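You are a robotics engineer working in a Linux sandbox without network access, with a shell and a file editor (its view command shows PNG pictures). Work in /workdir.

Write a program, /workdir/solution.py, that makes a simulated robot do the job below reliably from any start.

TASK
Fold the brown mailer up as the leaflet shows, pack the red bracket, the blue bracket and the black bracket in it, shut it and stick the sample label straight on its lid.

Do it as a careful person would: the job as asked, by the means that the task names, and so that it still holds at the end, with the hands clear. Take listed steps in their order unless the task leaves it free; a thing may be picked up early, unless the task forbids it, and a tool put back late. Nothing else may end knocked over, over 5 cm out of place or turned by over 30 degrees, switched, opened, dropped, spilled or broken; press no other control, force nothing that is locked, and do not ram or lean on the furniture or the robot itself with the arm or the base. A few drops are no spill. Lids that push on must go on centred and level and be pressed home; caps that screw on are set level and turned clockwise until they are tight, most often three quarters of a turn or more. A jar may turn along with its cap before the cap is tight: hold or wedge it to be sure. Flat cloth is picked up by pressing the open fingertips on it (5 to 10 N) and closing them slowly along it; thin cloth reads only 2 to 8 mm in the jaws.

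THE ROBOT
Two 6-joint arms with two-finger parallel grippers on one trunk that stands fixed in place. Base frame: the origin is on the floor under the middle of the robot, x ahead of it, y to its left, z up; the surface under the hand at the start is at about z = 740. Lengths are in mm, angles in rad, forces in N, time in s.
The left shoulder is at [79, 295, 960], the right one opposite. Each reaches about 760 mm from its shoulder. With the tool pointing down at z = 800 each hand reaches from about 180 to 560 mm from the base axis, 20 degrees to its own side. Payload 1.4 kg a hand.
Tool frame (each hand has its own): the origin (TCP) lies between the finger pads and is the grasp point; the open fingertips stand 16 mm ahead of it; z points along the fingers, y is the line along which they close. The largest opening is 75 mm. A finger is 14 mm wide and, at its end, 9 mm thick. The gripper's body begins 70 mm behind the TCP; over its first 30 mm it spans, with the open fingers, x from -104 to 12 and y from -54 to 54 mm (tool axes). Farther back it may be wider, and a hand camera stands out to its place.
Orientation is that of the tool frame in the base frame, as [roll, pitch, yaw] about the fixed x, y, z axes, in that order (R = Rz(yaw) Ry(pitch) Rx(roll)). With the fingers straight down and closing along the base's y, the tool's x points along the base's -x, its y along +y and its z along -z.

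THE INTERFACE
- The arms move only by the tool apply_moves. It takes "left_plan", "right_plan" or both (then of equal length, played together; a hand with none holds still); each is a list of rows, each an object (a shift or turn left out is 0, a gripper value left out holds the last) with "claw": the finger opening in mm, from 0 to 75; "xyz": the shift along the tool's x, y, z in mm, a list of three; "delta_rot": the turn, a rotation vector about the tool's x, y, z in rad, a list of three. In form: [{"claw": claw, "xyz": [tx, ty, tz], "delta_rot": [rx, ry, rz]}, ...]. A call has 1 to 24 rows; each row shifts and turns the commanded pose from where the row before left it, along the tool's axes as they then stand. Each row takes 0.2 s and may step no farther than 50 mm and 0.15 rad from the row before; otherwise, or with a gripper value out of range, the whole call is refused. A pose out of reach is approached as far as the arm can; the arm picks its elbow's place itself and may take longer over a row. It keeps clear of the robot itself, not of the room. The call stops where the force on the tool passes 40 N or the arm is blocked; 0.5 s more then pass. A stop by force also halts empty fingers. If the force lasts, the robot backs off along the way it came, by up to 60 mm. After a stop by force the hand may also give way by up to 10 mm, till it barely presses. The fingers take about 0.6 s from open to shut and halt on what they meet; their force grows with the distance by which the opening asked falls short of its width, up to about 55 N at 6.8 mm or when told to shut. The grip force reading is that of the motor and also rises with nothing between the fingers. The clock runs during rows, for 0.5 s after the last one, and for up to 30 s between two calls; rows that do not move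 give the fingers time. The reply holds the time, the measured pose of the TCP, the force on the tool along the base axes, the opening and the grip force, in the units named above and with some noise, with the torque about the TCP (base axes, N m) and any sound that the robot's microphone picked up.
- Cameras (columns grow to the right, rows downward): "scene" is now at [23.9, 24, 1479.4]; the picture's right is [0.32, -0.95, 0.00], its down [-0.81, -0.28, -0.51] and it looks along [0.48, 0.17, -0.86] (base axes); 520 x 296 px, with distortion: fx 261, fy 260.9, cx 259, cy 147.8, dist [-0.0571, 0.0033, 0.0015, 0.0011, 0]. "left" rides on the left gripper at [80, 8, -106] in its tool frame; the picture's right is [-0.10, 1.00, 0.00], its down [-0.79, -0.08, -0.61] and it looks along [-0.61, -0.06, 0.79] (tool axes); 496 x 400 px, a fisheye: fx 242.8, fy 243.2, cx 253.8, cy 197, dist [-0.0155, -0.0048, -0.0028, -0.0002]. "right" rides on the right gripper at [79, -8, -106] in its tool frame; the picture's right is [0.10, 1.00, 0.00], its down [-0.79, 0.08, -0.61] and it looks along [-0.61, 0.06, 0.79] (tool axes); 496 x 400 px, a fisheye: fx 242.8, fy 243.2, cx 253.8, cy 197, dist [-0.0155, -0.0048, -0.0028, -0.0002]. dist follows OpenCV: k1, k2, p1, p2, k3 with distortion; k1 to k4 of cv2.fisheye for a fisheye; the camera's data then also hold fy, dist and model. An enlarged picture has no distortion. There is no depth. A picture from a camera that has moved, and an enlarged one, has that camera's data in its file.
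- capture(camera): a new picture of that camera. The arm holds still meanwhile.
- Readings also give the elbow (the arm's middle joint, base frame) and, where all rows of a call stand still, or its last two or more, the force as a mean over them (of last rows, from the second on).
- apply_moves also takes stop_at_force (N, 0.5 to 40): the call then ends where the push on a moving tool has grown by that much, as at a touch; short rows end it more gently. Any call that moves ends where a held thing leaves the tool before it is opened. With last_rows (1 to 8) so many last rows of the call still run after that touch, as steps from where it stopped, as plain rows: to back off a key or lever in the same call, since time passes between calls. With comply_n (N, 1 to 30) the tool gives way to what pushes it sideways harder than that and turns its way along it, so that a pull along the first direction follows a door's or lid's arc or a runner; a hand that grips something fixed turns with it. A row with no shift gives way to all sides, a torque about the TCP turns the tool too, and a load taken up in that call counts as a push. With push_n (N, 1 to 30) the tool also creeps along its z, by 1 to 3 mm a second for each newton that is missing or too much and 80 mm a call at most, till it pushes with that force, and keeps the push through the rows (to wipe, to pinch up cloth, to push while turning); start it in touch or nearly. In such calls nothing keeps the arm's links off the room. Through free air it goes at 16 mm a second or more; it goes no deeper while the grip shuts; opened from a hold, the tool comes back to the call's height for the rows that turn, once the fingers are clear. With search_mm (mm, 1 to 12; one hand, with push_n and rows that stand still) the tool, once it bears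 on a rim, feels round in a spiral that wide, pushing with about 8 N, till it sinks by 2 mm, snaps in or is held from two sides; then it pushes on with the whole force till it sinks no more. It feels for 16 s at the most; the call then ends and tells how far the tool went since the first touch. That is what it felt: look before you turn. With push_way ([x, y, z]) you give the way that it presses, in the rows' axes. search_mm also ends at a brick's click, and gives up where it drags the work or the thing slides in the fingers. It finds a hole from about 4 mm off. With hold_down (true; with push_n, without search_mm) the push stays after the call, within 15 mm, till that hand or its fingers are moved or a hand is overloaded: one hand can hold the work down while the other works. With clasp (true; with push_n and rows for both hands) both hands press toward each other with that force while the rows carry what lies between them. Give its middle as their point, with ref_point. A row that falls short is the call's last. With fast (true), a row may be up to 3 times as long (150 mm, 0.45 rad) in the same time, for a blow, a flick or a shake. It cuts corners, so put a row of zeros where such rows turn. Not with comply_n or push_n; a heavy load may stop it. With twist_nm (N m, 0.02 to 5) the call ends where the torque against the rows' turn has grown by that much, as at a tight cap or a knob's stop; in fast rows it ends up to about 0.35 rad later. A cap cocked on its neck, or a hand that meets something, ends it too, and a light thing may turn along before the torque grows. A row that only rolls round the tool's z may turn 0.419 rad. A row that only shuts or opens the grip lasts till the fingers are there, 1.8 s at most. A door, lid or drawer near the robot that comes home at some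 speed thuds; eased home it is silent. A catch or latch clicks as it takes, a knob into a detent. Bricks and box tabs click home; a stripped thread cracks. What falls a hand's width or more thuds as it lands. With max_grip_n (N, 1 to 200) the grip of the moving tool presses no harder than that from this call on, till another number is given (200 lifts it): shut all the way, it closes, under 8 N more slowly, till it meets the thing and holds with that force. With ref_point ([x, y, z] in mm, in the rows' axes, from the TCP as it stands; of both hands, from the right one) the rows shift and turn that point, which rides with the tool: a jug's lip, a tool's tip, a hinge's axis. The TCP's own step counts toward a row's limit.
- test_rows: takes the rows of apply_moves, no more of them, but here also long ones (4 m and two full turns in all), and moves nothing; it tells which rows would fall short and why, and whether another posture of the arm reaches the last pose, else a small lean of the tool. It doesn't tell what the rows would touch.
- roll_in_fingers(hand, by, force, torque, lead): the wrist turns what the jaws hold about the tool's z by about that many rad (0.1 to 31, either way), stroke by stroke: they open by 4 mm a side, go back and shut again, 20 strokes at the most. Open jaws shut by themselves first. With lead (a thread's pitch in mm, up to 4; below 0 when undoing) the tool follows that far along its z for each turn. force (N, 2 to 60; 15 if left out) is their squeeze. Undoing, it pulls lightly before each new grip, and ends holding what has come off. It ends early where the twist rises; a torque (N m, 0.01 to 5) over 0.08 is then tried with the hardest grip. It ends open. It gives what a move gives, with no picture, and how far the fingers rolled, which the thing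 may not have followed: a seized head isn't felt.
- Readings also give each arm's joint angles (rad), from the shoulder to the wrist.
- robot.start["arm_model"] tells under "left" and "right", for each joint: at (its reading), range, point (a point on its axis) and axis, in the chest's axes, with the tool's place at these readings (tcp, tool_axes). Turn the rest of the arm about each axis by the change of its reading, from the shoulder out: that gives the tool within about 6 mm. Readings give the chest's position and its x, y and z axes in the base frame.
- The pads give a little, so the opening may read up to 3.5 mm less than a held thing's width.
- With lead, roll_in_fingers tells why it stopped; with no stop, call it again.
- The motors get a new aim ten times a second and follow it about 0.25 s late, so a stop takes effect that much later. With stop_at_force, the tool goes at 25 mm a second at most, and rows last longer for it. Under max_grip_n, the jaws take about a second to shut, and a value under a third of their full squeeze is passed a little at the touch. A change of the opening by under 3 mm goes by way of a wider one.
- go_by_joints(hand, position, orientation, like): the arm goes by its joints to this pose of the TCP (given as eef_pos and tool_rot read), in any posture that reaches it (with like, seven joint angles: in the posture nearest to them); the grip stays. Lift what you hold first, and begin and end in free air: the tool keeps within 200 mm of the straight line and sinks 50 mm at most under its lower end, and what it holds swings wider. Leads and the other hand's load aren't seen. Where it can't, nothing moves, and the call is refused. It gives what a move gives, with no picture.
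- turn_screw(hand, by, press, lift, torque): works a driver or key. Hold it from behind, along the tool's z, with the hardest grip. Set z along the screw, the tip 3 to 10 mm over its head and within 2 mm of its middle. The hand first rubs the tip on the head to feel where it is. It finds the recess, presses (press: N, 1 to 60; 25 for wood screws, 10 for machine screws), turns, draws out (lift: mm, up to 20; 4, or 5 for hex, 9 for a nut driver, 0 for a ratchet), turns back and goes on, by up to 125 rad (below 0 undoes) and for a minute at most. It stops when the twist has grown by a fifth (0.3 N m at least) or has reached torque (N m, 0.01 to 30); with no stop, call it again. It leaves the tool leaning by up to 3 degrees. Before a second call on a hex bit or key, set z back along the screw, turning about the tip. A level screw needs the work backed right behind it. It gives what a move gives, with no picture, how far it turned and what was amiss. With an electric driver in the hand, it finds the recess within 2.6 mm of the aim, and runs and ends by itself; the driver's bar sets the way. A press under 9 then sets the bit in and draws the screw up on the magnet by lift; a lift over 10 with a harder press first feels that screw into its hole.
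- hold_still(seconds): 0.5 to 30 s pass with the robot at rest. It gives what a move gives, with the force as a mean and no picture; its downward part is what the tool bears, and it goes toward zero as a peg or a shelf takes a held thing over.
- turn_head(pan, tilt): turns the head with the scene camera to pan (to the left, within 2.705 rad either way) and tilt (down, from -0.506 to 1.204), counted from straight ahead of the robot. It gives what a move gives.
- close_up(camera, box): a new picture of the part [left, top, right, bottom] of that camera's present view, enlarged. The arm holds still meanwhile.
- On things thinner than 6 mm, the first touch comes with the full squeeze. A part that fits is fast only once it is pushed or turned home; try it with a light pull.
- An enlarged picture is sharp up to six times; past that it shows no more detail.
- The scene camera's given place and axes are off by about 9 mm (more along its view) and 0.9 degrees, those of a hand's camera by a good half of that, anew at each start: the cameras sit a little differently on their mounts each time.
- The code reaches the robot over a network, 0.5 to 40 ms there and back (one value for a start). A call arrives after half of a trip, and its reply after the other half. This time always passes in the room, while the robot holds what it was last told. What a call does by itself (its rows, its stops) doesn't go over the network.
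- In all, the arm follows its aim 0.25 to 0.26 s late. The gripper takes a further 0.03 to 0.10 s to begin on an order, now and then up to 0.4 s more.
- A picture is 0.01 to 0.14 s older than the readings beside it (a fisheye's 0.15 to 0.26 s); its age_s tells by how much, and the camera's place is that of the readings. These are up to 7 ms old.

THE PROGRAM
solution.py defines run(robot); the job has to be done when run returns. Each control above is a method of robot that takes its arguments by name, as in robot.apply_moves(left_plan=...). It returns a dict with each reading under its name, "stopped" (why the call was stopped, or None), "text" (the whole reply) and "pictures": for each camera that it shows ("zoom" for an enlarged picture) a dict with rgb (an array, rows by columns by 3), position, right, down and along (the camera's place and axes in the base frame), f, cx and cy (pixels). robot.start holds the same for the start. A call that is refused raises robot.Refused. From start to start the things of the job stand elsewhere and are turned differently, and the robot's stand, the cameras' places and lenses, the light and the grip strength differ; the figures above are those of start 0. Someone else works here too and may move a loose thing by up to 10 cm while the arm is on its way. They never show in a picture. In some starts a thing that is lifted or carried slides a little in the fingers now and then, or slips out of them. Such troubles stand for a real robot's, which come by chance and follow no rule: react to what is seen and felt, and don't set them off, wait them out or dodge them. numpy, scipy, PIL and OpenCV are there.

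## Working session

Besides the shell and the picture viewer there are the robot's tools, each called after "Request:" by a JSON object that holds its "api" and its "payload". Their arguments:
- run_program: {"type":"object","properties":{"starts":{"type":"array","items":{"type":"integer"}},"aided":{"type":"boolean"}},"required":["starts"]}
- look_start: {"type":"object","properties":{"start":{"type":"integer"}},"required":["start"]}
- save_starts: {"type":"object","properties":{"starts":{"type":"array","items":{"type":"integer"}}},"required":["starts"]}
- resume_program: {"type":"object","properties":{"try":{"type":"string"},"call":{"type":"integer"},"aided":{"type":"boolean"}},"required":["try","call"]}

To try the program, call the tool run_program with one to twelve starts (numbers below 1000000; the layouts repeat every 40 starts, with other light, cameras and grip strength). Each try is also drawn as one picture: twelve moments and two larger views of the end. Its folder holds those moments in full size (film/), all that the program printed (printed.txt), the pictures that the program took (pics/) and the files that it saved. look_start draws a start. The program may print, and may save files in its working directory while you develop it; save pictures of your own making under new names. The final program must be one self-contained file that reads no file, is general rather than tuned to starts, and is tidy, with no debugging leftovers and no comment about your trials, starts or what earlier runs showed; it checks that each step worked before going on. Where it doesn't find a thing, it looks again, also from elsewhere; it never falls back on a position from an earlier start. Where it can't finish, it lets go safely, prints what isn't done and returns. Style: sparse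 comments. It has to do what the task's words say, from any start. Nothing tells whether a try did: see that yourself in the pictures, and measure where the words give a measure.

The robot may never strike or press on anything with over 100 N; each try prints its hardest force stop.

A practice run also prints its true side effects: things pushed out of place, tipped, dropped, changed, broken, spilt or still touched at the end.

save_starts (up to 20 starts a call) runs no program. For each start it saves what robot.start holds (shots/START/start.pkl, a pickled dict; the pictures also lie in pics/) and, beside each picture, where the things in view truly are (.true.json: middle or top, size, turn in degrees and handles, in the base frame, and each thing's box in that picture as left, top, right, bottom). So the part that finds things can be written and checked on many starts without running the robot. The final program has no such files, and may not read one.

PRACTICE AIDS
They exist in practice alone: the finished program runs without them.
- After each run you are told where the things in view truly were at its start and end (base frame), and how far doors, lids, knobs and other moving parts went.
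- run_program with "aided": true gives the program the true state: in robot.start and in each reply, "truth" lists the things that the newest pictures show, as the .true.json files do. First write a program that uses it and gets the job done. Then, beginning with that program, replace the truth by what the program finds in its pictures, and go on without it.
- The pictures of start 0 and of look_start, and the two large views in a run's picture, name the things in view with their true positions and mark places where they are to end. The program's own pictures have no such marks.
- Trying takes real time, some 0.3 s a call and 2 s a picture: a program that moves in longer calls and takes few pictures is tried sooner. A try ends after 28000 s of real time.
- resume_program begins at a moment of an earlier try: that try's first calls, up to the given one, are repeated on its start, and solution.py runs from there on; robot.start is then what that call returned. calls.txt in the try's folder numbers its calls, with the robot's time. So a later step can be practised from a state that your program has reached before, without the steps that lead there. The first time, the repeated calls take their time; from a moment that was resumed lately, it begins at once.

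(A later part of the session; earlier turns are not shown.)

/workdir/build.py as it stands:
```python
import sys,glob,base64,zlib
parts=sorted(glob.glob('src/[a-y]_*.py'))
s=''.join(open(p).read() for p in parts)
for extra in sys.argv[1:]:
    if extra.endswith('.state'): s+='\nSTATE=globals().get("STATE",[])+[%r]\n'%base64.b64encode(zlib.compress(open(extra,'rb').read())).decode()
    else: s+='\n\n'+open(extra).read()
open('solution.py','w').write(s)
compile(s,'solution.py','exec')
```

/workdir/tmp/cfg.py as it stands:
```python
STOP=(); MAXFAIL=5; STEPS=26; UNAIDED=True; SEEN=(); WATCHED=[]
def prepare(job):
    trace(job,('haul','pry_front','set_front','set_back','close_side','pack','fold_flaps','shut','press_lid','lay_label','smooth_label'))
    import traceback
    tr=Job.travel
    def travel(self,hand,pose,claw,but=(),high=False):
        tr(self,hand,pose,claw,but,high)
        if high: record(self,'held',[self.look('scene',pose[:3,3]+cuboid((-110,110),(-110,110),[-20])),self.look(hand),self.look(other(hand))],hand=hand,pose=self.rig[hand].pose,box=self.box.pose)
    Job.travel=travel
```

```bash
cd /workdir && cat src/n_job.py
```

```text
# ---------------------------------------------------------------- what each stretch of work needs

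SLOTS = (-42, 0, 42)

# Where the mailer suits the arms best, if the bench has room for it there.
WALL_PLACE, SIDE_PLACE = flat(450, 190, rad(-128)), flat(430, 115, rad(-90))
LID_PLACE, SHUT_PLACE = flat(400, -20, rad(-95)), flat(400, 0, rad(-110))


class Work(dict):
    """For each hand that may lead: the mailer's shapes and the motions that want room."""

    def __init__(self, usual, **leads):
        super().__init__(leads)
        self.usual = usual


def locked(box, side):
    return box.bent({side + " outer": 90, side + " top": 80, side + " inner": 100, **dict.fromkeys(EARS[side], 90)})


def wall_pin(box, hand):
    return pinning(box, hand, list(product((40, 60, 80, 100, 120), (0, 25))), 62, [{"front": 90}, {"front": 147}], 1.0)


def side_pin(box, hand):
    """Holds the mailer down on one side. A grip on the finished wall is twisted so that it bears the far side down."""
    if box.angles[hand + " inner"] > 85:
        ways, s = clamping(box, hand), SIDES[hand]
        twist = box.pose @ hinge(vec(s * 90, 0, 0), Y, -s * rad(3)) @ inv(box.pose)
        ways.add(twist @ ways.steps[1][0], ways.grip, push=-13 * Z)
        return ways
    return pinning(box, hand, list(product((30, 45, 58, 70), (-20, -5, 10))), 36, [dict.fromkeys(EARS[other(hand)], 86)], 0.3)


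def front_work(box):
    box = box.bent({"front": max(box.angles["front"], 52)})
    return Work(WALL_PLACE, left=([box], [wall_pin(box, "right"), sweeping(box, "left")]))


def back_work(box):
    box = box.bent({"front": 84})
    return Work(WALL_PLACE, right=([box, pitched(box, 90, 15), pitched(box, 148, 0)],
                                   [levering(box, "right"), heeling(box, "right"), crushing(box, "left")]))


def side_work(box, sides):
    work = Work(SIDE_PLACE)
    for side in sides:
        ears = [name for name in EARS[side] if box.angles[name] < 65]
        tucked = box.bent(dict.fromkeys(ears, 86))
        pin, roll = side_pin(box, other(side)), rolling(tucked, side)
        work[side] = [box], [roll, lifting(tucked, side), curling(tucked, side), pin,
                             *[tucking(box.bent(dict.fromkeys(ears[:k], 86)), side, ear) for k, ear in enumerate(ears)],
                             copy(roll).helped(pin, slice(5, None, 4))]
    return work


def packing_work(box):
    ways = [moving("right", "", slots(box, x)[0], False, slots(box, x), box.raised(), twists=[0]) for x in SLOTS[::2]]
    return Work(LID_PLACE, right=([box], ways))


def flap_work(box):
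    work = Work(LID_PLACE)
    for holder in [hand for hand in HANDS if box.angles[hand + " wing"] < 20] or HANDS:
        first, second = other(holder) + " wing", holder + " wing"
        pinched = box.bent({first: 172})
        tucked = pinched.bent({"tuck": 53})
        needs = [(second, holding(box, holder)), (first, bending(box, other(holder), first)),
                 (None, folding(box.bent({first: 35}), other(holder))), ("tuck", bending(pinched, holder, "tuck")),
                 (second, bending(tucked, holder, second)), (None, folding(tucked.bent({second: 35}), holder))]
        work[holder] = [box], [ways for name, ways in needs if box.angles.get(name, 0) < 20]
    return work


def shutting_work(box):
    if box.angles["tuck"] < 30:
        box = box.bent({"lid": 22, "tuck": 53, "left wing": 103, "right wing": 103})
    stops = {hand: backing(box, other(hand)) for hand in HANDS}
    return Work(SHUT_PLACE, **{hand: ([box], [stop, shutting(box, hand).helped(stop, slice(1, None, 3))])
                               for hand, stop in stops.items()})


def closed(box):
    return box.bent({"back": 84, "lid": 97, "tuck": 88, "left wing": 90, "right wing": 90})


# ---------------------------------------------------------------- the job

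class Job(Watch):
    def __init__(self, robot):
        super().__init__(robot)
        self.packed, self.shunned, self.pressed, self.labelled = {}, [], False, False
        self.tabs, self.shuttings, self.laid = dict.fromkeys(SIDES, 0), 0, None

    @property
    def troubles(self):
        return Failed, self.rig.robot.Refused

    # ------------------------------------------------------------ moving about

    def travel(self, hand, pose, claw, but=(), high=False):
        rig, arm = self.rig, self.rig[hand]
        if arm.astray:
            rig.jump(hand, arm.pose)
        poses, room = route(arm, self.bench, pose, claw, self.box.cloud(), posture(rig[other(hand)]), but, high)
        if room < -16:
            raise Cramped("the %s hand has no free way" % hand)
        rig.go(hand, list(zip(poses, [arm.claw] * min(2, len(poses) - 1) + [claw] * len(poses))), 45, 0.14)
        rig.settle(hand)

    def park(self, *hands):
        for hand in hands[:-1]:
            with suppress(Cramped):
                self.park(hand)
        for hand in hands[::-1]:
            arm = self.rig[hand]
            if gap(arm.aim, home_pose(arm))[0] > 5:
                self.travel(hand, home_pose(arm), arm.claw)

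    def choose(self, choices, mate=None, near=None):
        for ways in choices:
            ways.choose(self.rig, self.bench, posture(self.rig[other(ways.hand)]) if mate is None else mate, near)
        return max(choices, key=lambda ways: ways.score)

    def postures(self, ways):
        return postures(self.rig[ways.hand], ways.choose(self.rig, self.bench).legs)

    @contextmanager
    def as_if(self, held):
        """For the time that a hand holds the mailer in another shape than it rests in."""
        box, self.box = self.box, held
        try:
            yield box
        finally:
            self.box = box

    def approach(self, make, mate=None, look=None):
        """Goes to the start of the best of the ways that make() offers, and plans anew on what it sees from there."""
        ways = self.choose(make(), mate)
        for _ in range(4):
            if ways.room < -7:
                raise Cramped("the %s hand has no room" % ways.hand)
            hand, (start, claw, _) = ways.hand, ways.legs[0]
            self.travel(hand, start, claw, ways.but)
            (look or self.observe)(hand)
            ways = self.choose(make(), mate, start)
            if ways.hand != hand:
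                self.park(hand)
            elif ways.room >= -7 and max(np.divide(gap(self.rig[hand].aim, ways.legs[0][0]), (22, 0.3))) < 1:
                self.rig.go(hand, ways.legs[0], 12, 0.1, 0)
                return ways
        raise Failed("the work won't lie still")

    def enter(self, hand, leg):
        self.rig.go(hand, leg, 8)
        self.rig.settle(hand)

    def take(self, hand, leg, what, claw=0):
        self.enter(hand, leg)
        self.rig.go(hand, leg)
        self.rig.grip(hand, claw)
        if self.rig[hand].width < claw + 1:
            raise Failed("the fingers missed the " + what)

    def drop(self, hand, claw, distance):
        self.rig.grip(hand, claw)
        self.rig.go(hand, backed(self.rig[hand].aim, distance), 12, rest=0)

    def pin(self, make, mate):
        ways = self.approach(lambda: [make()], mate)
        (pose, claw, _), (held, grip, push) = ways.legs[1], ways.legs[-1]
        self.enter(ways.hand, backed(pose, 12))
        self.rig.go(ways.hand, pose, 4, rest=0)
        if grip < claw:
            self.rig.grip(ways.hand, grip)
        self.rig.press(ways.hand, (held, grip, 1.25 * push))
        return ways.legs

    def unpin(self, hand, legs):
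        self.rig.go(hand, legs[1][0], 15, rest=0)
        self.rig.grip(hand, legs[1][1], 0)
        self.rig.go(hand, legs[0][0], 15, rest=0)

    def back_off(self, hand, claw):
        rig, arm = self.rig, self.rig[hand]
        arm.contact = TIP
        if gap(arm.aim, home_pose(arm))[0] > 5:
            if arm.astray:
                rig.jump(hand, arm.pose)
            rig.go(hand, arm.pose, 15, rest=0)
            rig.grip(hand, max(arm.claw or arm.width + 12, claw))
            for _ in range(2):
                rig.go(hand, backed(arm.aim, 25), 12, rest=0)

    def withdraw(self):
        """Lets go of everything and takes both hands away; wide open, if the mailer comes along."""
        for claw in (24, 75):
            for hand in HANDS:
                with suppress(*self.troubles):
                    self.back_off(hand, claw)
            with suppress(Lost):
                self.observe()
                break
        for hand, arm in self.rig.arms.items():
            try:
                self.park(hand)
            except self.troubles:
                with suppress(*self.troubles):
                    self.rig.jump(hand, home_pose(arm))

    def seek(self, what, spot):
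        """Spots a thing with the hands out of the way; failing that, from the hands over the bench."""
        self.park(*HANDS)
        if spot():
            return
        for y, hand in product((300, 120), HANDS[::-1]):
            with suppress(Cramped):
                self.travel(hand, frame(attitude(180, 0, 22), (410, self.rig[hand].side * y, 1000)), 75)
            seen = spot(wide=hand)
            self.park(hand)
            if seen:
                return
        raise Failed("the %s isn't to be seen" % what)

    def watching(self, what, spot):
        """A look at a thing from a hand near it. Once it has been sought, it may be hidden by the hand."""
        sought = []

        def look(hand):
            if not spot(hand, "scene", wide=None) and not sought:
                sought.append(hand)
                self.seek(what, spot)
        return look

    # ------------------------------------------------------------ getting ready

    def survey(self, hand, count=9):
        """Sights of the flat blank from a hand's camera in many postures. Also notes where it sees its fingertips."""
        rig, eye, sights, lights = self.rig, self.rig.eyes[hand], [], []
        for pose in survey_poses(rig[hand], eye, self.bench, self.box.pose, count):
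            try:
                self.travel(hand, pose, 75)
            except Failed:
                continue
            rig.wait(0.6)
            view = rig.look(hand)
            sight = sight_blank(view, self.box.pose)
            if sight:
                sights.append(dict(sight, pic=view.raw, camera=hand, q=rig[hand].q.copy()))
            lights.append(view.light)
        self.park(hand)
        if lights:
            light = np.percentile(lights, 70, axis=0).astype(np.float32)
            eye.tips = [find_tip(eye.pic, light, project(eye.pic, eye.nominal, tip)) for tip in TIPS]
        return sights

    def get_ready(self):
        """Finds everything, and learns how the arms and cameras truly sit by looking at the flat blank."""
        rig = self.rig
        rig.call("turn_head", pan=0.1, tilt=1.035)
        for hand in HANDS:
            rig.jump(hand, home_pose(rig[hand]))
        view = rig.look("scene")
        rig.eyes["scene"].pic = {k: v for k, v in view.raw.items() if k != "rgb"}
        self.bench, placings, hands = find_bench(view), [], list(HANDS)
        self.spot_label()
        for _ in range(5):
            self.box = Box(find_blank(rig.look("scene"))[0])
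            before = sight_from_head(rig, self.box.pose)
            sights = self.survey(hands[0])
            after = sight_from_head(rig, self.box.pose)
            if before and after and len(sights) > 4 and gap(before[0]["cam"], after[0]["cam"])[0] < 12:
                if placings and distances(self.box.pose, placings[-1][0]) < 12:
                    placings[-1][1].extend(sights)
                else:
                    placings.append((self.box.pose, before + sights))
                hands.pop(0)
            if not hands:
                break
        else:
            raise Failed("the flat mailer isn't to be seen well")
        self.box = Box(adjust(rig, placings)[0][-1])
        self.bench = find_bench(rig.look("scene"))
        self.seek("label", self.spot_label)
        for colour in BRACKETS:
            self.seek(colour + " bracket", partial(self.spot, colour))

    # ------------------------------------------------------------ making room

    def rate(self, bench, works, places, floor):
        room = np.full(len(places), 99.0)
        for work in works:
            k = np.flatnonzero(room > floor)
            if len(k):
                rooms = [rate_places(self.rig, bench, places[k], *needs, floor) for needs in work.values()]
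                room[k] = np.minimum(room[k], np.max(rooms, 0))
        return room - self.dislike(places)

    def dislike(self, places):
        """A mark against places near those where the work has proved cramped."""
        return sum(12 * np.exp(-(distances(places, pose) / 40) ** 2) for pose in self.shunned)

    def search(self, bench, works, floor, effort=8):
        """The best place that the mailer can be slid to for these stretches of work, and the room there."""
        def worth(room):
            return np.minimum(room, 13) + np.minimum(room - 4, 0)

        def oddness(places):
            return np.hypot(distances(places, works[0].usual), 60) / 18

        here = self.box.pose
        best = (self.rate(bench, works, here[None], floor)[0], here)
        top = worth(best[0]) - oddness(here) if best[0] > floor else -99
        cost = 4 + oddness(PLACES) + distances(PLACES, here) / 400
        for chunk in np.split(np.argsort(cost), 30 * 2 ** np.arange(7))[:effort]:
            least = top + cost[chunk[0]]
            if least >= 13:
                break
            room = self.rate(bench, works, PLACES[chunk], max(floor, least, min(least / 2 + 2, 4)))
            for k in np.argsort(cost[chunk] - worth(room))[:4]:
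                if room[k] > floor and worth(room[k]) - cost[chunk[k]] > top:
                    missed = self.rate(bench, works, PLACES[chunk[k]] @ MISSES, -12).min()
                    left = min(room[k], max(missed + 6, room[k] - 10)) + min(slide(bench, self.box, PLACES[chunk[k]])[1], 0)
                    if worth(left) - cost[chunk[k]] > top:
                        top, best = worth(left) - cost[chunk[k]], (left, PLACES[chunk[k]])
        return best

    def find_place(self, works, wishes=()):
        """Where to do the work; if it can be, a place that also suits the work to come. Clears brackets off it."""
        room, place = self.search(self.bench, [*works, *wishes], 4, 5) if wishes else (0, None)
        if room < 7:
            room, place = self.search(self.bench, works, -8)
        if room < 6 and self.brackets:
            bare = self.bench.without(*self.brackets)
            more, there = self.search(bare, works, room + 3)
            if more > room + 3:
                place, path = there, slide(bare, self.box, there)[0] @ inv(self.box.pose)
                for colour in list(self.brackets):
                    bench = self.bench.without(*set(self.brackets) - {colour})
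                    if (self.rate(bench, works, place[None], -8)[0] < min(more, 9) - 1
                            or (footing(bench, self.box, path) < np.minimum(footing(bare, self.box, path), 8)).any()):
< truncated lines 346-588 >
... wall in ("front", "back") * (not self.locked):
            if self.box.angles[wall] < 85 and self.choose([nudging(self.box, side, wall)]).room > -3:
                self.nudge_wall(side, wall)
        self.roll(side)
        self.unpin(other(side), pinned)

    # ------------------------------------------------------------ the brackets

    def carry(self, colour, ends):
        """Moves a bracket to one of the poses that ends() gives."""
        def make():
            return [moving(hand, colour, self.brackets[colour], self.lies[colour], ends(), self.box.raised(), **manner)
                    for hand in HANDS for manner in MANNERS]

        rig, ways = self.rig, self.approach(make, look=self.watching(colour + " bracket", partial(self.spot, colour)))
        hand, legs, shift, before = ways.hand, ways.legs, np.eye(4), self.box.pose
        self.take(hand, legs[1], colour + " bracket")
        try:
            rig.go(hand, legs[2][0], 12)
            self.travel(hand, legs[3][0], 0, ways.but)
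            if rig[hand].width > 1 and self.in_box(ways.ends[ways.way]):
                self.observe(hand)
                shift = self.box.pose @ inv(before)
                self.travel(hand, shift @ legs[3][0], 0, ways.but)
            if rig[hand].width < 1:
                raise Failed("the %s bracket has slipped out of the fingers" % colour)
        except Failed:
            if rig[hand].width > 1:
                self.travel(hand, legs[2][0], 0, ways.but)
                rig.go(hand, legs[1][0], 8)
            raise
        rig.go(hand, shift @ legs[4][0], 8)
        rig.grip(hand, max(legs[4][1], rig[hand].width + 12))
        rig.go(hand, shift @ legs[5][0], 12, rest=0)
        self.place_bracket(colour, shift @ ways.ends[ways.way], self.lies[colour])
        self.park(hand)
        self.observe()
        self.spot(colour, "scene")

    def shelve(self, colour):
        """Sets a bracket aside to the right, within easy reach."""
        spots = np.array([flat(x, y, rad(yaw)) for x in range(260, 521, 20) for y in range(-420, -59, 20) for yaw in (-90, -50)])
        corners = spread(spots, cuboid((-12, 12), (-33, 33), [30]))
        free = np.min([self.bench.distance(corners, but=[colour]), corners[..., 0].min(1) - self.bench.front + 20,
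                       np.linalg.norm(spots[:, None, :3, 3] - self.box.cloud()[::5], axis=-1).min(1) - 40], 0)
        worth = np.minimum(free, 45) - spots[:, 1, 3] / 8 - np.abs(spots[:, 0, 3] - 380) / 12 - 99 * (free < 22)
        spots = spots[np.argsort(-worth)[:6]]
        self.carry(colour, lambda: np.r_[spots, spots @ flat(0, 0, np.pi, 0)])

    def pack(self):
        for colour in list(self.brackets):
            self.spot(colour, "scene")
        colour = min(self.brackets, key=lambda c: (not self.in_box(self.brackets[c]), self.brackets[c][0, 3]))
        again = self.in_box(self.brackets[colour])
        if not self.packed and not again:
            self.make_room(packing_work(self.box), [flap_work(self.box)])
        x = max(SLOTS, key=lambda x: min([34] + [abs(x - taken) for taken in self.packed.values()]))
        try:
            self.carry(colour, lambda: slots(self.box, x))
        except Cramped:
            self.withdraw()
            if not again:
                return self.shelve(colour)
        corners = at(inv(self.box.pose) @ self.brackets[colour], np.vstack(BRACKET[self.lies[colour]]))
        clear = corners[:, 1].min() > -47 and np.abs(corners[:, 0]).max() < 70
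        if self.in_box(self.brackets[colour]) and (clear or again):
            self.packed[colour] = corners[:, 0].mean()
            del self.brackets[colour]

    # ------------------------------------------------------------ the lid

    def bend(self, hand, name):
        legs = self.approach(lambda: [bending(self.box, hand, name)]).legs
        self.take(hand, legs[1], name)
        self.rig.go(hand, legs[2:6 if name == "tuck" else 5], 5, 0.08, 3)
        if name == "tuck":
            self.rig.wait(4)
        self.rig.go(hand, legs[6 if name == "tuck" else 5:-2], 5, 0.08, 0)
        self.drop(hand, 30, 50)
        self.expect({name: 53 if name == "tuck" else 35})
        self.observe(hand)

    def fold_wing(self, hand, pinching):
        """Ends with the wing pinched against the lid. The other hand, if it holds on, takes up the push."""
        rig, name, holder = self.rig, hand + " wing", other(hand)
        if self.box.angles[name] < 20:
            self.bend(hand, name)
        legs = self.approach(lambda: [folding(self.box, hand)]).legs
        hold, claw, share = rig[holder].aim, rig[holder].claw, rig[holder].claw == 0
        self.enter(hand, legs[1])
        pinching.append(hand)
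        rig.move(5, 0.1, 1, **{hand: legs[2:-1], holder: [(hold, claw, -leg[2] * share) for leg in legs[2:-1]]})
        rig.move(3, 0.1, 2, **{hand: legs[-1], holder: hold})
        rig.wait(6)
        self.expect({name: 170 if rig[hand].width < 12 else 100}, 8)

    def let_go(self, hand):
        arm = self.rig[hand]
        self.expect({hand + " wing": 103})
        self.rig.go(hand, (shifted(arm.aim, self.box.frame("lid")[:3, 2] * 27), 75), 5, rest=0)
        self.rig.go(hand, backed(arm.aim, 70), 10, rest=0)

    def tip_lid(self, hand):
        rig, legs = self.rig, self.choose([tipping(self.box, hand, self.rig[hand].aim[None])]).legs
        poses = np.array([leg[0] for leg in legs[:4]])
        count = int(np.cumprod(leeway(rig[hand], self.bench, poses, 6) > 0).sum())
        if count > 2:
            rig.go(hand, legs[1:count], 5, rest=2)
            rig.wait(4)
            rig.go(hand, legs[4 if count == 4 else 1][0], 5, rest=0)
            self.expect({"lid": 25 if count == 4 else 15})

    def tow(self, hand):
        """The hand that pinches the lid slides the mailer to where it can be shut."""
        self.observe()
        arm, grip = self.rig[hand], Ways(hand)
        for distance in (0, 70):
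            grip.add(backed(arm.aim[None], distance), 75)
        work = shutting_work(self.box.bent({hand + " wing": 103}))
        for _, needs in work.values():
            needs.insert(0, grip)
        path = slide(self.bench, self.box, self.find_place([work], [self.label_work()]))[0]
        poses = path @ inv(self.box.pose) @ arm.aim
        free = leeway(arm, self.bench, poses, 6, posture(self.rig[other(hand)]))
        count = int(np.cumprod(free > min(free[0], 4) - 4).sum())
        self.rig.go(hand, list(poses[:count]), 10, 0.06)
        self.box = self.box.moved(path[count - 1])

    def fold_flaps(self):
        holder = self.make_room(flap_work(self.box))
        worker, pinching, holds = other(holder), [], self.box.angles[holder + " wing"] < 20
        if holds:
            legs = self.approach(lambda: [holding(self.box, holder)], self.postures(folding(self.box, worker))).legs
            self.take(holder, legs[1], "lid")
        try:
            self.fold_wing(worker, pinching)
            if holds:
                self.drop(holder, 30, 70)
            if self.box.angles["tuck"] < 40:
                self.bend(holder, "tuck")
            self.fold_wing(holder, pinching)
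            self.let_go(pinching.pop(0))
            self.park(worker)
            if self.box.angles["lid"] < 12:
                self.tip_lid(holder)
            self.tow(holder)
        finally:
            for hand in pinching:
                self.let_go(hand)

    def shutting_hand(self):
        """The mailer is moved only if it must be, for its tipped lid leaves few grips."""
        work = shutting_work(self.box)
        rooms = {hand: needs[-1].choose(self.rig, self.bench).room for hand, (_, needs) in work.items()}
        hand = max(rooms, key=rooms.get)
        if rooms[hand] - self.dislike(self.box.pose) > -4:
            return hand
        try:
            return self.make_room(work)
        except Cramped:
            self.withdraw()
            return hand

    def shut(self):
        rig, hand = self.rig, self.shutting_hand()
        stop, deeper = other(hand), min(4 * self.shuttings, 12)
        mate = self.postures(shutting(self.box, hand).helped(backing(self.box, stop)))
        ways = self.approach(lambda: [backing(self.box, stop)], mate)
        pose, claw, ahead = *ways.legs[1][:2], -self.box.pose[:3, 1]
        self.enter(stop, shifted(pose, Z * 5 - ahead * 5))
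        pose = shifted(pose, ahead * 7)
        rig.go(stop, [shifted(pose, Z * 4), pose], 4)
        rig.press(stop, (pose, claw, -15 * Z))
        self.box = self.box.moved(shifted(self.box.pose, ahead * 5))
        legs = self.approach(lambda: [shutting(self.box, hand, ways.lines[ways.way], deeper)]).legs
        self.enter(hand, legs[1])
        self.shuttings += 1
        self.expect({"lid": 170 - self.box.angles["back"], "tuck": 90}, 40)
        rig.go(hand, legs[2:5], 5, rest=2)
        rig.go(hand, legs[5:8], 3, rest=2)
        rig.go(hand, legs[8:10], 3, rest=3)
        rig.go(hand, [legs[9][0], legs[10]], 6, rest=0)
        clear = shifted(pose, Z * 5 - ahead * 15)
        rig.go(stop, [pose, clear, backed(clear, 40)], 8, rest=0)
        self.observe(hand)

    def press_lid(self):
        rig, ways = self.rig, self.approach(lambda: [pressing(self.box, hand) for hand in HANDS])
        self.enter(ways.hand, ways.legs[1])
        rig.go(ways.hand, ways.legs[2:4], 4, rest=2)
        rig.wait(6)
        rig.go(ways.hand, ways.legs[4:], 8, rest=0)
        self.expect({"lid": 181 - self.box.angles["back"]}, 10)
        self.pressed = True

    # ------------------------------------------------------------ the label

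    def label_work(self):
        box, work = closed(self.box), Work(SHUT_PLACE)
        for hand, (k, place) in product(HANDS, enumerate(label_places(box))):
            ways = labelling(box, hand, self.label, place)
            picks = [(poses, claw, NOTHING, *more) for poses, claw, _, *more in ways.steps[:4]]
            good = ways.rooms(self.rig[hand], self.bench, None, picks) > 2
            if good.any():
                ways.steps = [(poses[good], *more) for poses, *more in ways.steps[4:]]
                work["%s %d" % (hand, k)] = [box], [ways]
        return work or shutting_work(self.box)

    def lay_label(self):
        """The label clings to the lower finger, so the other hand holds its far end down while that finger draws out."""
        def make():
            return [labelling(self.box, hand, self.label, place) for hand in HANDS for place in label_places(self.box)]

        rig, ways = self.rig, self.approach(make, look=self.watching("label", self.spot_label))
        hand, helper, legs = ways.hand, other(ways.hand), ways.legs
        self.enter(hand, legs[1])
        rig.go(hand, legs[1])
        rig.grip(hand, 0, 2)
        rig.go(hand, legs[2:4], 5)
        self.travel(hand, legs[4][0], 0, ways.but, True)
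        if self.sight_label("scene", self.label[:3, 3]) is not None:
            raise Failed("the label has stayed on its feeder")
        self.laid = inv(self.box.pose) @ ways.place
        rig.go(hand, legs[5], 5, rest=2)
        fingers, mate = at(rig[hand].pose, hand_points(14)), postures(rig[hand], legs[5:])
        dab = self.approach(lambda: [dabbing(helper, ways.place, [FAR_END], fingers)], mate, lambda _: None).legs
        rig.go(helper, [dab[1], (dab[1][0], 0, -6 * Z)], 5, rest=2)
        rig.go(hand, legs[6], 3, rest=2)
        rig.go(hand, legs[7:9], 4, rest=2)
        rig.go(hand, legs[9], 12, rest=0)
        rig.go(helper, [dab[1][0], dab[0], shifted(dab[0][0], Z * 20)], rest=0)
        self.park(hand, helper)

    def smooth_label(self):
        rig, place = self.rig, self.box.pose @ self.laid
        spots = [(0, 6), (0, -12), (0, -30), (-20, -30), (20, -30), (20, 28), (-20, 28)]
        ways = self.approach(lambda: [dabbing(hand, place, spots) for hand in HANDS], look=lambda _: None)
        for above, (pose, _, _) in zip(ways.legs[::2], ways.legs[1::2]):
            rig.go(ways.hand, [above, pose, (pose, 0, -5 * Z)], 8, rest=2)
            rig.go(ways.hand, [pose, above], 8, rest=0)
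        self.park(ways.hand)
        self.observe()
        if self.label_on_lid() is None:
            raise Failed("the label isn't to be seen on the lid")
        self.labelled = True

    # ------------------------------------------------------------ the whole

    def pending(self):
        """The next thing to do, in words, and the step that does it."""
        angles = self.box.angles
        if not self.locked and max(angles[name] for names in EARS.values() for name in names) < 40:
            if angles["front"] < 42:
                return "raise the front wall", self.lift_front
            if angles["front"] < 79:
                return "set the front wall upright", self.set_front
            if angles["back"] < 79:
                return "set the back wall upright", self.set_back
        if len(self.locked) < 2:
            return "close the sides", self.close_side
        if self.brackets:
            return "pack the brackets", self.pack
        if angles["back"] + angles["lid"] < 155:
            if angles["lid"] < 45 and (min(angles["left wing"], angles["right wing"]) < 84 or angles["tuck"] < 35):
                return "fold the wings and the tuck", self.fold_flaps
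            return "shut the lid", self.shut
        if not self.pressed or angles["back"] + angles["lid"] < 176:
            return "press the lid home", self.press_lid
        if self.laid is None:
            return "lay the label on the lid", self.lay_label
        if not self.labelled:
            return "press the label on", self.smooth_label
        return None, None

    def undone(self):
        stages = {"fold the mailer up": len(self.locked) == 2, "pack the brackets": len(self.packed) == len(BRACKETS),
                  "shut the lid": self.pressed, "stick the label on": self.labelled}
        return [what for what, done in stages.items() if not done]

    def work(self):
        tries = {}
        while True:
            what, step = self.pending()
            tries[what] = tries.get(what, 0) + 1
            if what is None:
                return
            if tries[what] > 12:
                raise Failed("couldn't " + what)
            try:
                step()
                self.park(*HANDS)
            except self.troubles as trouble:
                print("While trying to %s: %s" % (what, trouble))
                if isinstance(trouble, Cramped):
                    self.shunned.append(self.box.pose)
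                self.doubt = dict.fromkeys(self.box.angles, 25)
                self.withdraw()
            self.observe()


def run(robot):
    job = Job(robot)
    try:
        job.get_ready()
        job.observe()
        job.work()
    except job.troubles as trouble:
        print("Giving up: %s. Not done: %s." % (trouble, ", ".join(job.undone())))
        if job.box:
            job.withdraw()
```

```bash
cd /workdir && export OMP_NUM_THREADS=1 && (timeout 500 python3 exp/dry.py 6 > tmp/dry6.txt 2>&1 & timeout 500 python3 exp/dry.py 12 > tmp/dry12.txt 2>&1; wait); tail -25 tmp/dry6.txt; tail -25 tmp/dry12.txt; sed -n 346,590p src/n_job.py
```

```text
   pack/carry right room 7 1s
pack the brackets (400 -70 -100)
   pack/carry right room 8 1s
pack the brackets (400 -70 -100)
   pack/carry right room 7 1s
fold the wings and the tuck (400 -70 -100)
   place (400 -70 -100) 12 [] 1s
   work/fold_flaps left room 20 0s
   fold_wing/bend right room 18 0s
   fold_flaps/fold_wing right room 14 0s
   fold_flaps/bend left room 12 0s
   fold_wing/bend left room 11 0s
   fold_flaps/fold_wing left room 14 0s
   place (400 -20 -110) 15 ['25'] 6s
shut the lid (400 -20 -110)
   work/shut right room 9 1s
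   work/shut left room 23 1s
press the lid home (395 -18 -110)
   work/press_lid right room 28 0s
lay the label on the lid (395 -18 -110)
   work/lay_label right room 8 1s
   work/lay_label left room 27 0s
press the label on (395 -18 -110)
   work/smooth_label right room 50 1s
None (395 -18 -110)
   pack/carry right room 7 1s
pack the brackets (400 55 -80)
   pack/carry right room 17 1s
pack the brackets (400 55 -80)
   pack/carry right room 7 1s
fold the wings and the tuck (400 55 -80)
   place (400 55 -80) 10 [] 3s
   work/fold_flaps right room 20 0s
   fold_wing/bend left room 18 0s
   fold_flaps/fold_wing left room 7 0s
   fold_flaps/bend right room 10 0s
   fold_wing/bend right room 10 0s
   fold_flaps/fold_wing right room 6 0s
   place (380 5 -90) 17 ['30'] 3s
shut the lid (380 5 -90)
   work/shut left room 5 1s
   work/shut right room 16 1s
press the lid home (375 5 -90)
   work/press_lid left room 28 0s
lay the label on the lid (375 5 -90)
   work/lay_label right room 5 1s
   work/lay_label left room 24 0s
press the label on (375 5 -90)
   work/smooth_label right room 50 1s
None (375 5 -90)
                        self.shelve(colour)
        return place

    def make_room(self, work, wishes=()):
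        """Slides the mailer to where the work has room. Tells which hand is to lead."""
        place = self.find_place([work], wishes)
        aim, enough = place, min(self.rate(self.bench, [work], place[None], -12)[0], 11) - 3
        for count in range(6):
            off = distances(place, self.box.pose)
            if off < 9 or off < 25 and self.rate(self.bench, [work], self.box.pose[None], -12)[0] > enough:
                break
            if count > 1 and off < 25:
                aim = blend(place, place @ inv(self.box.pose) @ aim, 0.7)
            self.haul(aim)
        places = np.array([place, self.box.pose])
        return max(work, key=lambda lead: np.clip(rate_places(self.rig, self.bench, places, *work[lead], -12), -15, 8).sum())

    def hauling(self, place):
        """Grips on a wall; the farther they can take the mailer on its way, the better."""
        box, path, choices = self.box, slide(self.bench, self.box, place)[0], []
        if box.angles["front"] < 14:
            raise Failed("the front wall lies too low for a grip")
        grip = clamping if box.angles["lid"] > 12 else carrying if box.angles["front"] > 72 else scooping
        for hand in HANDS:
            ways = grip(box, hand)
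            ways.paths = (path @ inv(box.pose))[:, None] @ ways.steps[-1][0]
            free = [leeway(self.rig[hand], self.bench, np.r_[poses, backed(poses, 45)], 26).reshape(2, -1).min(0)
                    for poses in ways.paths]
            ways.places, ways.progress = path, np.cumprod(np.array(free) > 2, 0).sum(0)
            ways.cost = ways.cost + 60 * (1 - ways.progress / len(path)) + 8 * (ways.progress < len(path))
            choices.append(ways)
        return choices

    def haul(self, place):
        rig, ways = self.rig, self.approach(lambda: self.hauling(place))
        hand, legs, count = ways.hand, ways.legs, max(ways.progress[ways.way], 1)
        scooped = len(legs) > 2
        if scooped:
            self.enter(hand, legs[1])
            rig.go(hand, legs[2:4], 4)
            rig.go(hand, legs[4], 4, rest=2)
            rig.grip(hand, 0, 0)
            rig.go(hand, legs[5:], 4, 0.08)
            if rig[hand].width < 1:
                raise Failed("the fingers missed the front wall")
        else:
            self.take(hand, legs[1], "wall", ways.grip)
        rig.go(hand, list(ways.paths[:count, ways.way]), 12, 0.08)
        shift = ways.places[count - 1] @ inv(self.box.pose)
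        self.box = self.box.moved(ways.places[count - 1])
        if scooped:
            rig.wait(4)
            poses = shift @ np.array([leg[0] for leg in legs[6:4:-1]])
            free = leeway(rig[hand], self.bench, np.r_[poses, backed(poses, 45)], 30).reshape(2, -1).min(0)
            rig.go(hand, [rig[hand].aim, *poses[np.cumprod(free > 2) > 0]], 5, 0.08, 0)
            self.expect({"front": max(52, self.box.angles["front"])})
        self.drop(hand, legs[0][1], 45)
        self.park(hand)
        self.observe()

    # ------------------------------------------------------------ the front and back walls

    def pry_front(self):
        rig, ways = self.rig, self.approach(lambda: [prying(self.box, hand) for hand in HANDS])
        hand, k, rest = ways.hand, ways.way, self.box.angles["front"]
        arm, press, span = rig[hand], -20 * Z, 12 + WALL * np.cos(rad(rest))
        claw = min(75, span + 8)
        first = ways.pose(-2, claw)[k]
        self.enter(hand, (shifted(first, Z * (10 + WALL * np.sin(rad(rest)))), claw))
        rig.go(hand, [first, (first, claw, press)], 4)
        claw = span - 5
        rig.grip(hand, claw)
        arm.contact = ways.heel[k]
        for angle in range(6, int(ways.roll[k]) + 1, 4):
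            if arm.squeeze < 7.5:
                claw -= 3.3
                if claw < 42:
                    break
                rig.grip(hand, claw)
            rig.go(hand, (ways.pose(angle, arm.width + 4)[k], claw, press))
        rig.wait(6)
        rig.go(hand, (arm.aim, claw, press / 2), rest=0)
        rig.go(hand, (ways.pose(angle, 75)[k], 75, press / 2), 3)
        arm.contact = TIP
        rig.go(hand, [arm.aim, shifted(arm.aim, Z * 20), shifted(ways.pose(angle / 2, 75)[k], Z * 60)], 12, 0.1, 0)
        self.expect({"front": max(rest, 0.55 * angle + rest / 2)})

    def lift_front(self):
        if self.box.angles["front"] > 17 and self.choose([scooping(self.box, hand) for hand in HANDS]).room > 2:
            self.haul(self.find_place([front_work(self.box)], [back_work(self.box)]))
        else:
            self.pry_front()

    def set_front(self):
        rig, hand = self.rig, self.make_room(front_work(self.box))
        pinned = self.pin(lambda: wall_pin(self.box, other(hand)), self.postures(sweeping(self.box, hand)))
        legs = self.approach(lambda: [sweeping(self.box, hand)]).legs
        self.enter(hand, legs[1])
        rig.go(hand, legs[2:-1] + [(legs[-1][0], 0, legs[-2][2])])
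        rig.press(hand, legs[-1])
        rig.wait(8)
        rig.go(hand, [leg[0] for leg in legs[:2:-1] + legs[1::-1]], 8, 0.1, 0)
        self.expect({"front": 85})
        self.unpin(other(hand), pinned)

    def take_ear(self, hand):
        """Grips a back ear; while it lies flat, the other hand tilts the blank for that. Gives the legs to come."""
        holder, box = other(hand), self.box
        if box.angles["back"] < 30:
            legs = self.approach(lambda: [heeling(self.box, hand)], self.postures(levering(box, hand))[:2]).legs
            self.take(holder, legs[1], "front wall")
            self.rig.go(holder, legs[2], 10, 0.06)
            with self.as_if(heeled(self.box, hand)) as box:
                legs = self.approach(lambda: [levering(box, hand)], look=lambda _: None).legs
                self.take(hand, legs[1], "back ear")
                self.drop(holder, 30, 55)
                self.park(holder)
        else:
            legs = self.approach(lambda: [levering(self.box, hand)]).legs
            self.take(hand, legs[1], "back ear")
        return legs[2:-1]

    def set_back(self):
        rig, hand = self.rig, self.make_room(back_work(self.box))
        helper, legs = other(hand), self.take_ear(hand)
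        raising, holding, relaxing = legs[:-7], legs[-7:-3], legs[-3:]
        self.expect({"back": 85, hand + " back ear": -5})
        rig.go(hand, raising, 8, 0.06)
        try:
            with self.as_if(pitched(self.box, *RAISE[-1][:2])) as box:
                mate = np.r_[posture(rig[hand]), postures(rig[hand], holding)]
                legs = self.approach(lambda: [crushing(box, helper)], mate, lambda _: None).legs
                self.enter(helper, legs[1])
                rig.move(6, 0.06, **{hand: holding[:3], helper: legs[2:4] + [(legs[4][0], 0, legs[3][2])]})
                rig.press(helper, legs[4])
                rig.wait(8)
                rig.move(6, 0.06, **{hand: holding[3], helper: legs[5]})
                rig.go(helper, legs[6], 12, rest=0)
                self.park(helper)
        finally:
            if not rig[helper].push.any():
                rig.go(hand, relaxing, 8, 0.06)
        self.drop(hand, 24, 50)

    # ------------------------------------------------------------ the sides

    def tuck_ear(self, side, name):
        legs = self.approach(lambda: [tucking(self.box, side, name)]).legs
        self.enter(side, legs[1])
        self.rig.go(side, legs[2:])
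        self.rig.wait(6)
        self.rig.go(side, [leg[0] for leg in legs[-2:-5:-1]] + [backed(legs[-4][0], 60)], 8, 0.1, 0)
        self.expect({name: 82})
        self.observe(side)

    def curl(self, side, effort):
        rig, legs = self.rig, self.approach(lambda: [curling(self.box, side, effort)]).legs
        pin = rig[other(side)]
        braced = [(pin.aim, pin.claw, pin.push - leg[2] * (0.6, 0.6, 0)) for leg in legs]
        rig.go(side, legs[1:3], 5, rest=2)
        rig.move(5, 0.07, 1, **{side: legs[3:-3], pin.hand: braced[3:-3]})
        rig.wait(5)
        rig.move(10, 0.07, 0, **{side: legs[-3:], pin.hand: braced[-3:]})
        self.expect({side + " outer": 3, side + " top": 45, side + " inner": 14})
        self.observe(side)

    def lift(self, side):
        legs = self.approach(lambda: [lifting(self.box, side)]).legs
        self.take(side, legs[1], "inner wall")
        self.rig.go(side, legs[2:-2], 5)
        self.rig.wait(6)
        self.rig.go(side, legs[-2], 8, rest=0)
        self.drop(side, 40, 45)
        self.expect({side + " outer": 40, side + " top": 26, side + " inner": 6})
        self.observe(side)

    def nudge_wall(self, side, wall):
        legs = self.approach(lambda: [nudging(self.box, side, wall)], look=lambda _: None).legs
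        self.enter(side, legs[1])
        self.rig.go(side, legs[2], 4, rest=4)
        self.rig.go(side, legs[1::-1], 8, rest=0)
        self.expect({wall: 86}, 6)

    def roll(self, side):
        rig, legs = self.rig, self.approach(lambda: [rolling(self.box, side)]).legs
        self.enter(side, legs[1])
        self.expect({side + " outer": 90, side + " top": 78, side + " inner": 100}, 40)
        for leg in legs[2:len(ROLL)] + legs[len(ROLL):-len(LEAVE)] * 3:
            if self.home(side) or not rig.strive(side, leg, 5):
                break
        rig.go(side, legs[-len(LEAVE):], 8, rest=0)
        self.observe(side)

    def seat(self, side):
        legs = self.approach(lambda: [seating(self.box, side)]).legs
        self.rig.go(side, legs[1:3], 4, rest=5)
        self.rig.go(side, legs[3:], 8, rest=0)

    def home(self, side):
        """Whether both tabs of the side in hand have been heard to click into their slots."""
        self.tabs[side] += self.rig.clicks
        self.rig.clicks = 0
        return self.tabs[side] >= 2

    def rolled(self, side):
        return self.box.angles[side + " outer"] > 80 and self.box.angles[side + " inner"] > 85

    def close_side(self):
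        sides = [side for side in ("right", "left") if side not in self.locked]
        sides = [side for side in sides if max(self.box.angles[name] for name in EARS[side]) > 50] or sides
        side = next((side for side in sides if self.rolled(side)), None)
        try:
            if side is None:
                side = self.make_room(side_work(self.box, sides),
                                      [side_work(self.box, [side]) for side in sides] if len(sides) > 1 else ())
                self.fold_side(side)
            for _ in range(2):
                if self.rolled(side) and not self.home(side):
                    self.seat(side)
        finally:
            if side and self.home(side):
                self.locked.append(side)
                self.box = locked(self.box, side)

    def fold_side(self, side):
        pin = partial(side_pin, hand=other(side))
        pinned = self.pin(lambda: pin(self.box), self.postures(rolling(self.box, side).helped(pin(self.box))))
        for name in EARS[side] * 2:
            if self.box.angles[name] < 65:
                self.tuck_ear(side, name)
        if min(self.box.angles[name] for name in EARS[side]) < 55:
            raise Failed("an ear doesn't stay in")
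        for effort in (1, 1.25, 1.5, None):
            if sum(self.box.angles[name] for name in flap(side)) > 40:
                break
            if not effort:
                raise Failed("a side flap stays flat")
            self.curl(side, effort)
        for least in (22, 33):
            outer, *upper = (self.box.angles[name] for name in flap(side))
            if outer < least and sum(upper) < 85:
                self.lift(side)
        for wall in ("front", "back") * (not self.locked):
            if self.box.angles[wall] < 85 and self.choose([nudging(self.box, side, wall)]).room > -3:
                self.nudge_wall(side, wall)
```

```bash
cd /workdir && cp -r src keep/src_131 && python3 build.py exp/dev.py tmp/cfg.py exp/aid.py && wc solution.py && cat exp/dev.py exp/aid.py
```

```text
  3359  19423 161031 solution.py
import pickle, base64, zlib, time
np.set_printoptions(suppress=True,linewidth=200,precision=2)
_call=Rig.call
def _counted(self,name,**a):
    self.ncalls=getattr(self,'ncalls',0)+1
    r=_call(self,name,**a)
    odd=[l for l in r['text'].split('\n') if not l.startswith(('clock','left_','right_','chest','head pan','taken','stops so far')) and 'joints allow' not in l and 'times; it has' not in l]
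    if odd or r['stopped']: print('  [%d]'%self.ncalls,' | '.join(odd).replace('; the commanded pose is now the measured one','').replace(', approached as far as the arm can','')[:200])
    if 'truth' in r: self.truth=r['truth']
    return r
Rig.call=_counted
def dump(obj,name,calls):
    class P(pickle.Pickler):
        def persistent_id(s,o):
            if o is ROBOT[0]: return 'robot'
            if isinstance(o,type) and o.__name__ in MINE: return o.__name__
    with open(name+'.state','wb') as f: P(f).dump(obj)
def undump(data,robot):
    import io
    class U(pickle.Unpickler):
        def persistent_load(s,k): return robot if k=='robot' else globals()[k]
    ROBOT[0]=robot
    return U(io.BytesIO(data)).load()
ROBOT=[object()]; MINE=('Rig','Arm','Eye','Box','Bench','Job','View')
NAMES={'front wall':'front','back wall':'back','lid':'lid','tuck':'tuck','tuck flap':'tuck','lid tuck':'tuck'}
for _s in SIDES: NAMES.update({_s+' outer wall':_s+' outer',_s+' wall top':_s+' top',_s+' inner wall':_s+' inner',_s+' front ear':_s+' front ear',_s+' back ear':_s+' back ear',_s+' lid wing':_s+' wing'})
MINE=MINE+('Watch',)
def pz(T): return '(%.0f %.0f %.0f)'%(*T[:2,3],np.degrees(yaw_of(T)))
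def sh(n): return ''.join(w[0] for w in n.split()) if ' ' in n else n
def tpose(t,z=TABLE): return flat(*t['centre'][:2],rad(t['yaw']),z)
_look=Watch.look
def _look2(self,camera,points=None,pad=8):
    v=_look(self,camera,points,pad); v.truth=getattr(self.rig,'truth',[]); v.arms={h:(a.pose,a.q.copy(),a.width) for h,a in self.rig.arms.items()}
    return v
Watch.look=_look2
def record(self,kind,views,**more):
    out=[dict(png=cv2.imencode('.png',v.pic['rgb'][...,::-1])[1].tobytes(),pic={k:x for k,x in v.pic.items() if k!='rgb'},cam=v.cam,camera=v.camera,tone=self.rig.eyes[v.camera].tone,robot=v.robot,truth=v.truth) for v in views]
    with open('obs.pkl','ab') as f: pickle.dump(dict(kind=kind,call=self.rig.ncalls,views=out,blocks=dict(self.bench.blocks),front=self.bench.front,gauge=getattr(self,'gauge',None),locked=list(self.locked),packed=list(self.packed),step=getattr(self,'step',''),**more),f)
def true_box(self,views):
    ang=dict(getattr(self,'true',self.box).angles); pose=None; tilt=0; seen=set()
    for v in views:
        for t in v.truth:
            n=t['name'].replace('brown mailer ','')
            if 'now' in t and n in NAMES: ang[NAMES[n]]=t['now']; seen.add(NAMES[n])
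            if t['name']=='brown mailer': pose=tpose(t); tilt=t['tilt']
    if pose is None: pose=self.box.pose
    else:
        if not hasattr(self,'gauge'): self.gauge=self.box.pose@inv(pose); print('gauge',at(self.gauge,pose[:3,3])-pose[:3,3],np.degrees(yaw_of(self.gauge)).round(1))
        pose=self.gauge@pose
    for n in ang:
        if n not in seen and self.doubt.get(n,0)>6: ang[n]=self.box.angles[n]
    b=Box(pose,ang); b.tilt=tilt; b.seen=seen
    return b
def telling(self,old,new,hand):
    d=distances(new.pose,old.pose); s=' '.join('%s=%.0f'%(sh(k),v) for k,v in new.angles.items() if abs(v-getattr(self,'said',{}).get(k,0))>2.5)
    self.said=dict(getattr(self,'said',{}),**{k:v for k,v in new.angles.items() if abs(v-getattr(self,'said',{}).get(k,0))>2.5})
    if s or d>4: print('   #%d'%self.rig.ncalls,(pz(new.pose)+' d%.0f'%d if d>4 else ''),'tilt%d'%new.tilt if new.tilt>2 else '',s)
def _observe(self,hand=None):
    views=self.views(hand); more=[]; b=true_box(self,views)
    for n in [n for n,d in self.doubt.items() if d>6][:4]:
        if n not in b.seen:
            x,y,z=b.cloud([n]).mean(0); self.rig.call('turn_head',pan=float(np.arctan2(y,x)),tilt=float(min(1.2,np.arctan2(1479-z,np.hypot(x,y)-30))))
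            more.append(self.look('scene')); b=true_box(self,views+more)
    if more: self.rig.call('turn_head',pan=0.1,tilt=1.035)
    record(self,'box',views,hand=hand,prior=(self.box.pose,dict(self.box.angles),dict(self.doubt)),true=(b.pose,b.angles,b.seen,b.tilt))
    telling(self,self.box,b,hand); self.true=b; self.box=Box(b.pose,b.angles); self.doubt={n:d for n,d in self.doubt.items() if n not in b.seen and d<24}
_real=Watch.observe
def _observe_un(self,hand=None):
    seen=[]; old,doubt=self.box,dict(self.doubt); self.look=lambda *b:(seen.append(Watch.look(self,*b)),seen[-1])[1]
    try: _real(self,hand)
    finally:
        del self.look
        new=self.box; new.tilt=0; err=''
        if any(v.truth for v in seen):
            self.box=old; b=self.true=true_box(self,seen); self.box=new; new.tilt=b.tilt
            err=' '.join('%s:%.0f/%.0f'%(sh(k),new.angles[k],b.angles[k]) for k in b.seen if abs(new.angles[k]-b.angles[k])>(7 if k.split()[-1] not in ('top','inner') else 14) and not (k.split()[0] in self.locked and 'wing' not in k))
            if distances(new.pose,b.pose)>6: err+=' pose%s'%pz(b.pose)
            record(self,'box',seen,hand=hand,prior=(old.pose,dict(old.angles),doubt),true=(b.pose,b.angles,b.seen,b.tilt))
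        else: record(self,'box',seen,hand=hand,prior=(old.pose,dict(old.angles),doubt),true=(new.pose,new.angles,set(),0))
        telling(self,old,new,hand)
        if err or len(seen)>3: print('   ERR#%d'%self.rig.ncalls,err,'%dviews'%len(seen) if len(seen)>3 else '')
Watch.observe=_observe_un if globals().get('UNAIDED') else _observe
_lol=Watch.label_on_lid
def _lol2(self):
    p=_lol(self); print('   label',None if p is None else '%s %.1f'%(p[:2,3].round(),np.degrees(wrap(yaw_of(p),np.pi)))); return p
Watch.label_on_lid=_lol2
_approach=Job.approach
def _approach2(self,make,mate=None,look=None):
    import traceback
    f=traceback.extract_stack()[-2].name
    try: w=_approach(self,make,mate,look)
    except Failed: print('   in',f); raise
    if w.room<4: print('   %s %s room %.0f'%(f,w.hand,w.room))
    return w
Job.approach=_approach2
_fp=Job.find_place
def _fp2(self,works,wishes=()):
    t=time.time(); p=_fp(self,works,wishes)
    print('   place',pz(p) if distances(p,self.box.pose)>1 else 'stay','%.0f'%self.rate(self.bench,works,p[None],-12)[0],['%.0f'%self.rate(self.bench,[w],p[None],-12)[0] for w in wishes],'%.0fs'%(time.time()-t)); return p
Job.find_place=_fp2
_pending=Job.pending
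def _pending2(self):
    what,step=_pending(self); self.step=step.__name__ if step else 'end'; self.nstep=getattr(self,'nstep',0)+1
    self.rig.last=None; dump(self,'s%d'%self.rig.ncalls,0)
    print('%s #%d %.0fs'%(self.step,self.rig.ncalls,time.time()-T0))
    if self.step in STOP or self.nfail>=MAXFAIL or self.nstep>STEPS: raise SystemExit
    return what,step
Job.pending=_pending2
_wd=Job.withdraw; Job.nfail=0
def _wd2(self):
    self.nfail+=1; print('   withdraw #%d'%self.rig.ncalls); self.rig.look('scene',zoom_box(self.rig,self.box.cloud(),30)); _wd(self)
Job.withdraw=_wd2
for _n in ('sight_bracket','sight_label'):
    def _w(self,*a,_f=getattr(Watch,_n),_n=_n):
        seen=[]; self.look=lambda *b: (seen.append(Watch.look(self,*b)),seen[-1])[1]
        try: p=_f(self,*a)
        finally: del self.look
        record(self,_n,seen,args=a,found=p); r=p
        if p is not None and _n=='sight_bracket':
            if p[1]: print('   lies',a[0])
            p=p[0]
        name=a[0]+' bracket' if _n=='sight_bracket' else 'sample label'; t=[t for t in seen[0].truth if t['name']==name]
        if p is None: print('   no',name,'in',seen[0].camera)
        elif t and hasattr(self,'gauge'):
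            e=inv(self.gauge@tpose(t[0],p[2,3]))@p; a=np.degrees(wrap(yaw_of(e),np.pi))
            if np.abs(e[:2,3]).max()>5 or abs(a)>10: print('   %s in %s off'%(name,seen[0].camera),e[:2,3].round(),a.round())
        return r
    setattr(Watch,_n,_w)
import sys,io
STEPS=globals().get('STEPS',99)
STOP=globals().get('STOP',()); MAXFAIL=globals().get('MAXFAIL',2)
def run(robot):
    global T0,print; T0=time.time()
    import builtins; print=lambda *a,**k: builtins.print(*a,**dict(dict(file=open('log.txt','a')),**k))
    try:
        if 'STATE' in globals():
            jobs=[undump(zlib.decompress(base64.b64decode(S)),robot) for S in STATE]
            job=min(jobs,key=lambda j:sum(np.abs(j.rig[h].q-np.array(robot.start[h+'_joint angles'])[JOINTS]).sum() for h in HANDS)); job.nfail=job.nstep=0; job.rig.ncalls0=job.rig.ncalls
            if 'prepare' in globals(): prepare(job)
        else:
            ROBOT[0]=robot; job=Job(robot); job.get_ready(); job.observe()
            if 'prepare' in globals(): prepare(job)
        job.work()
    except SystemExit: pass
    except Failed as e: print('GAVE UP',e)
    except Exception:
        import traceback; print(traceback.format_exc())
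def fine(job,names):
    import traceback
    f=Rig.go
    def go(self,hand,legs,step=6.0,turn=0.07,rest=1):
        st=[x.name for x in traceback.extract_stack()]
        if isinstance(legs,list) and any(n in st for n in names) and 'approach' not in st:
            for k,l in enumerate(legs): f(self,hand,l,step,turn,rest*(k==len(legs)-1))
        else: f(self,hand,legs,step,turn,rest)
    Rig.go=go
def trace(job,names,cams=None,tag=''):
    "prints after every move of these Job methods"
    import traceback
    for fn in ('move','grip','wait'):
        def w(self,*a,_f=getattr(Rig,fn),_fn=fn,**k):
            r=_f(self,*a,**k); st=[f for f in traceback.extract_stack() if f.name in names]
            if st and not any(f.name in ('travel','approach') for f in traceback.extract_stack()):
                hs=[h for h in HANDS if h in k or (_fn=='grip' and a[0]==h)] or [getattr(job,'lasthand','left')]; h=job.lasthand=hs[0]; A=self[h]; n=self.ncalls
                b=job.box
                if any(f.name in globals().get('SEEN',()) for f in traceback.extract_stack()): b=job.true=true_box(job,[job.look(h)])
                B=inv(b.pose); e=rotvec((B@A.pose)[:3,:3]@(B@A.aim)[:3,:3].T)
                print('#%d %s'%(n,_fn[0]),h[0],at(B@A.pose,TIP).round(),'err',(at(B@A.pose,TIP)-at(B@A.aim,TIP)).round(),np.degrees(e).round(),'w%.1f/%.0f g%.0f F%.0f'%(A.width,A.claw,A.squeeze,np.linalg.norm(A.force)),
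                      ' '.join('%s=%.0f'%(sh(k),b.angles[k]) for k in WATCHED if k in getattr(b,'seen',[]) and abs(b.angles[k])>2.5),'d%.0f t%d'%(distances(b.pose,job.box.pose),getattr(b,'tilt',0)),file=open('trace.txt','a'))
            return r
        setattr(Rig,fn,w)
```

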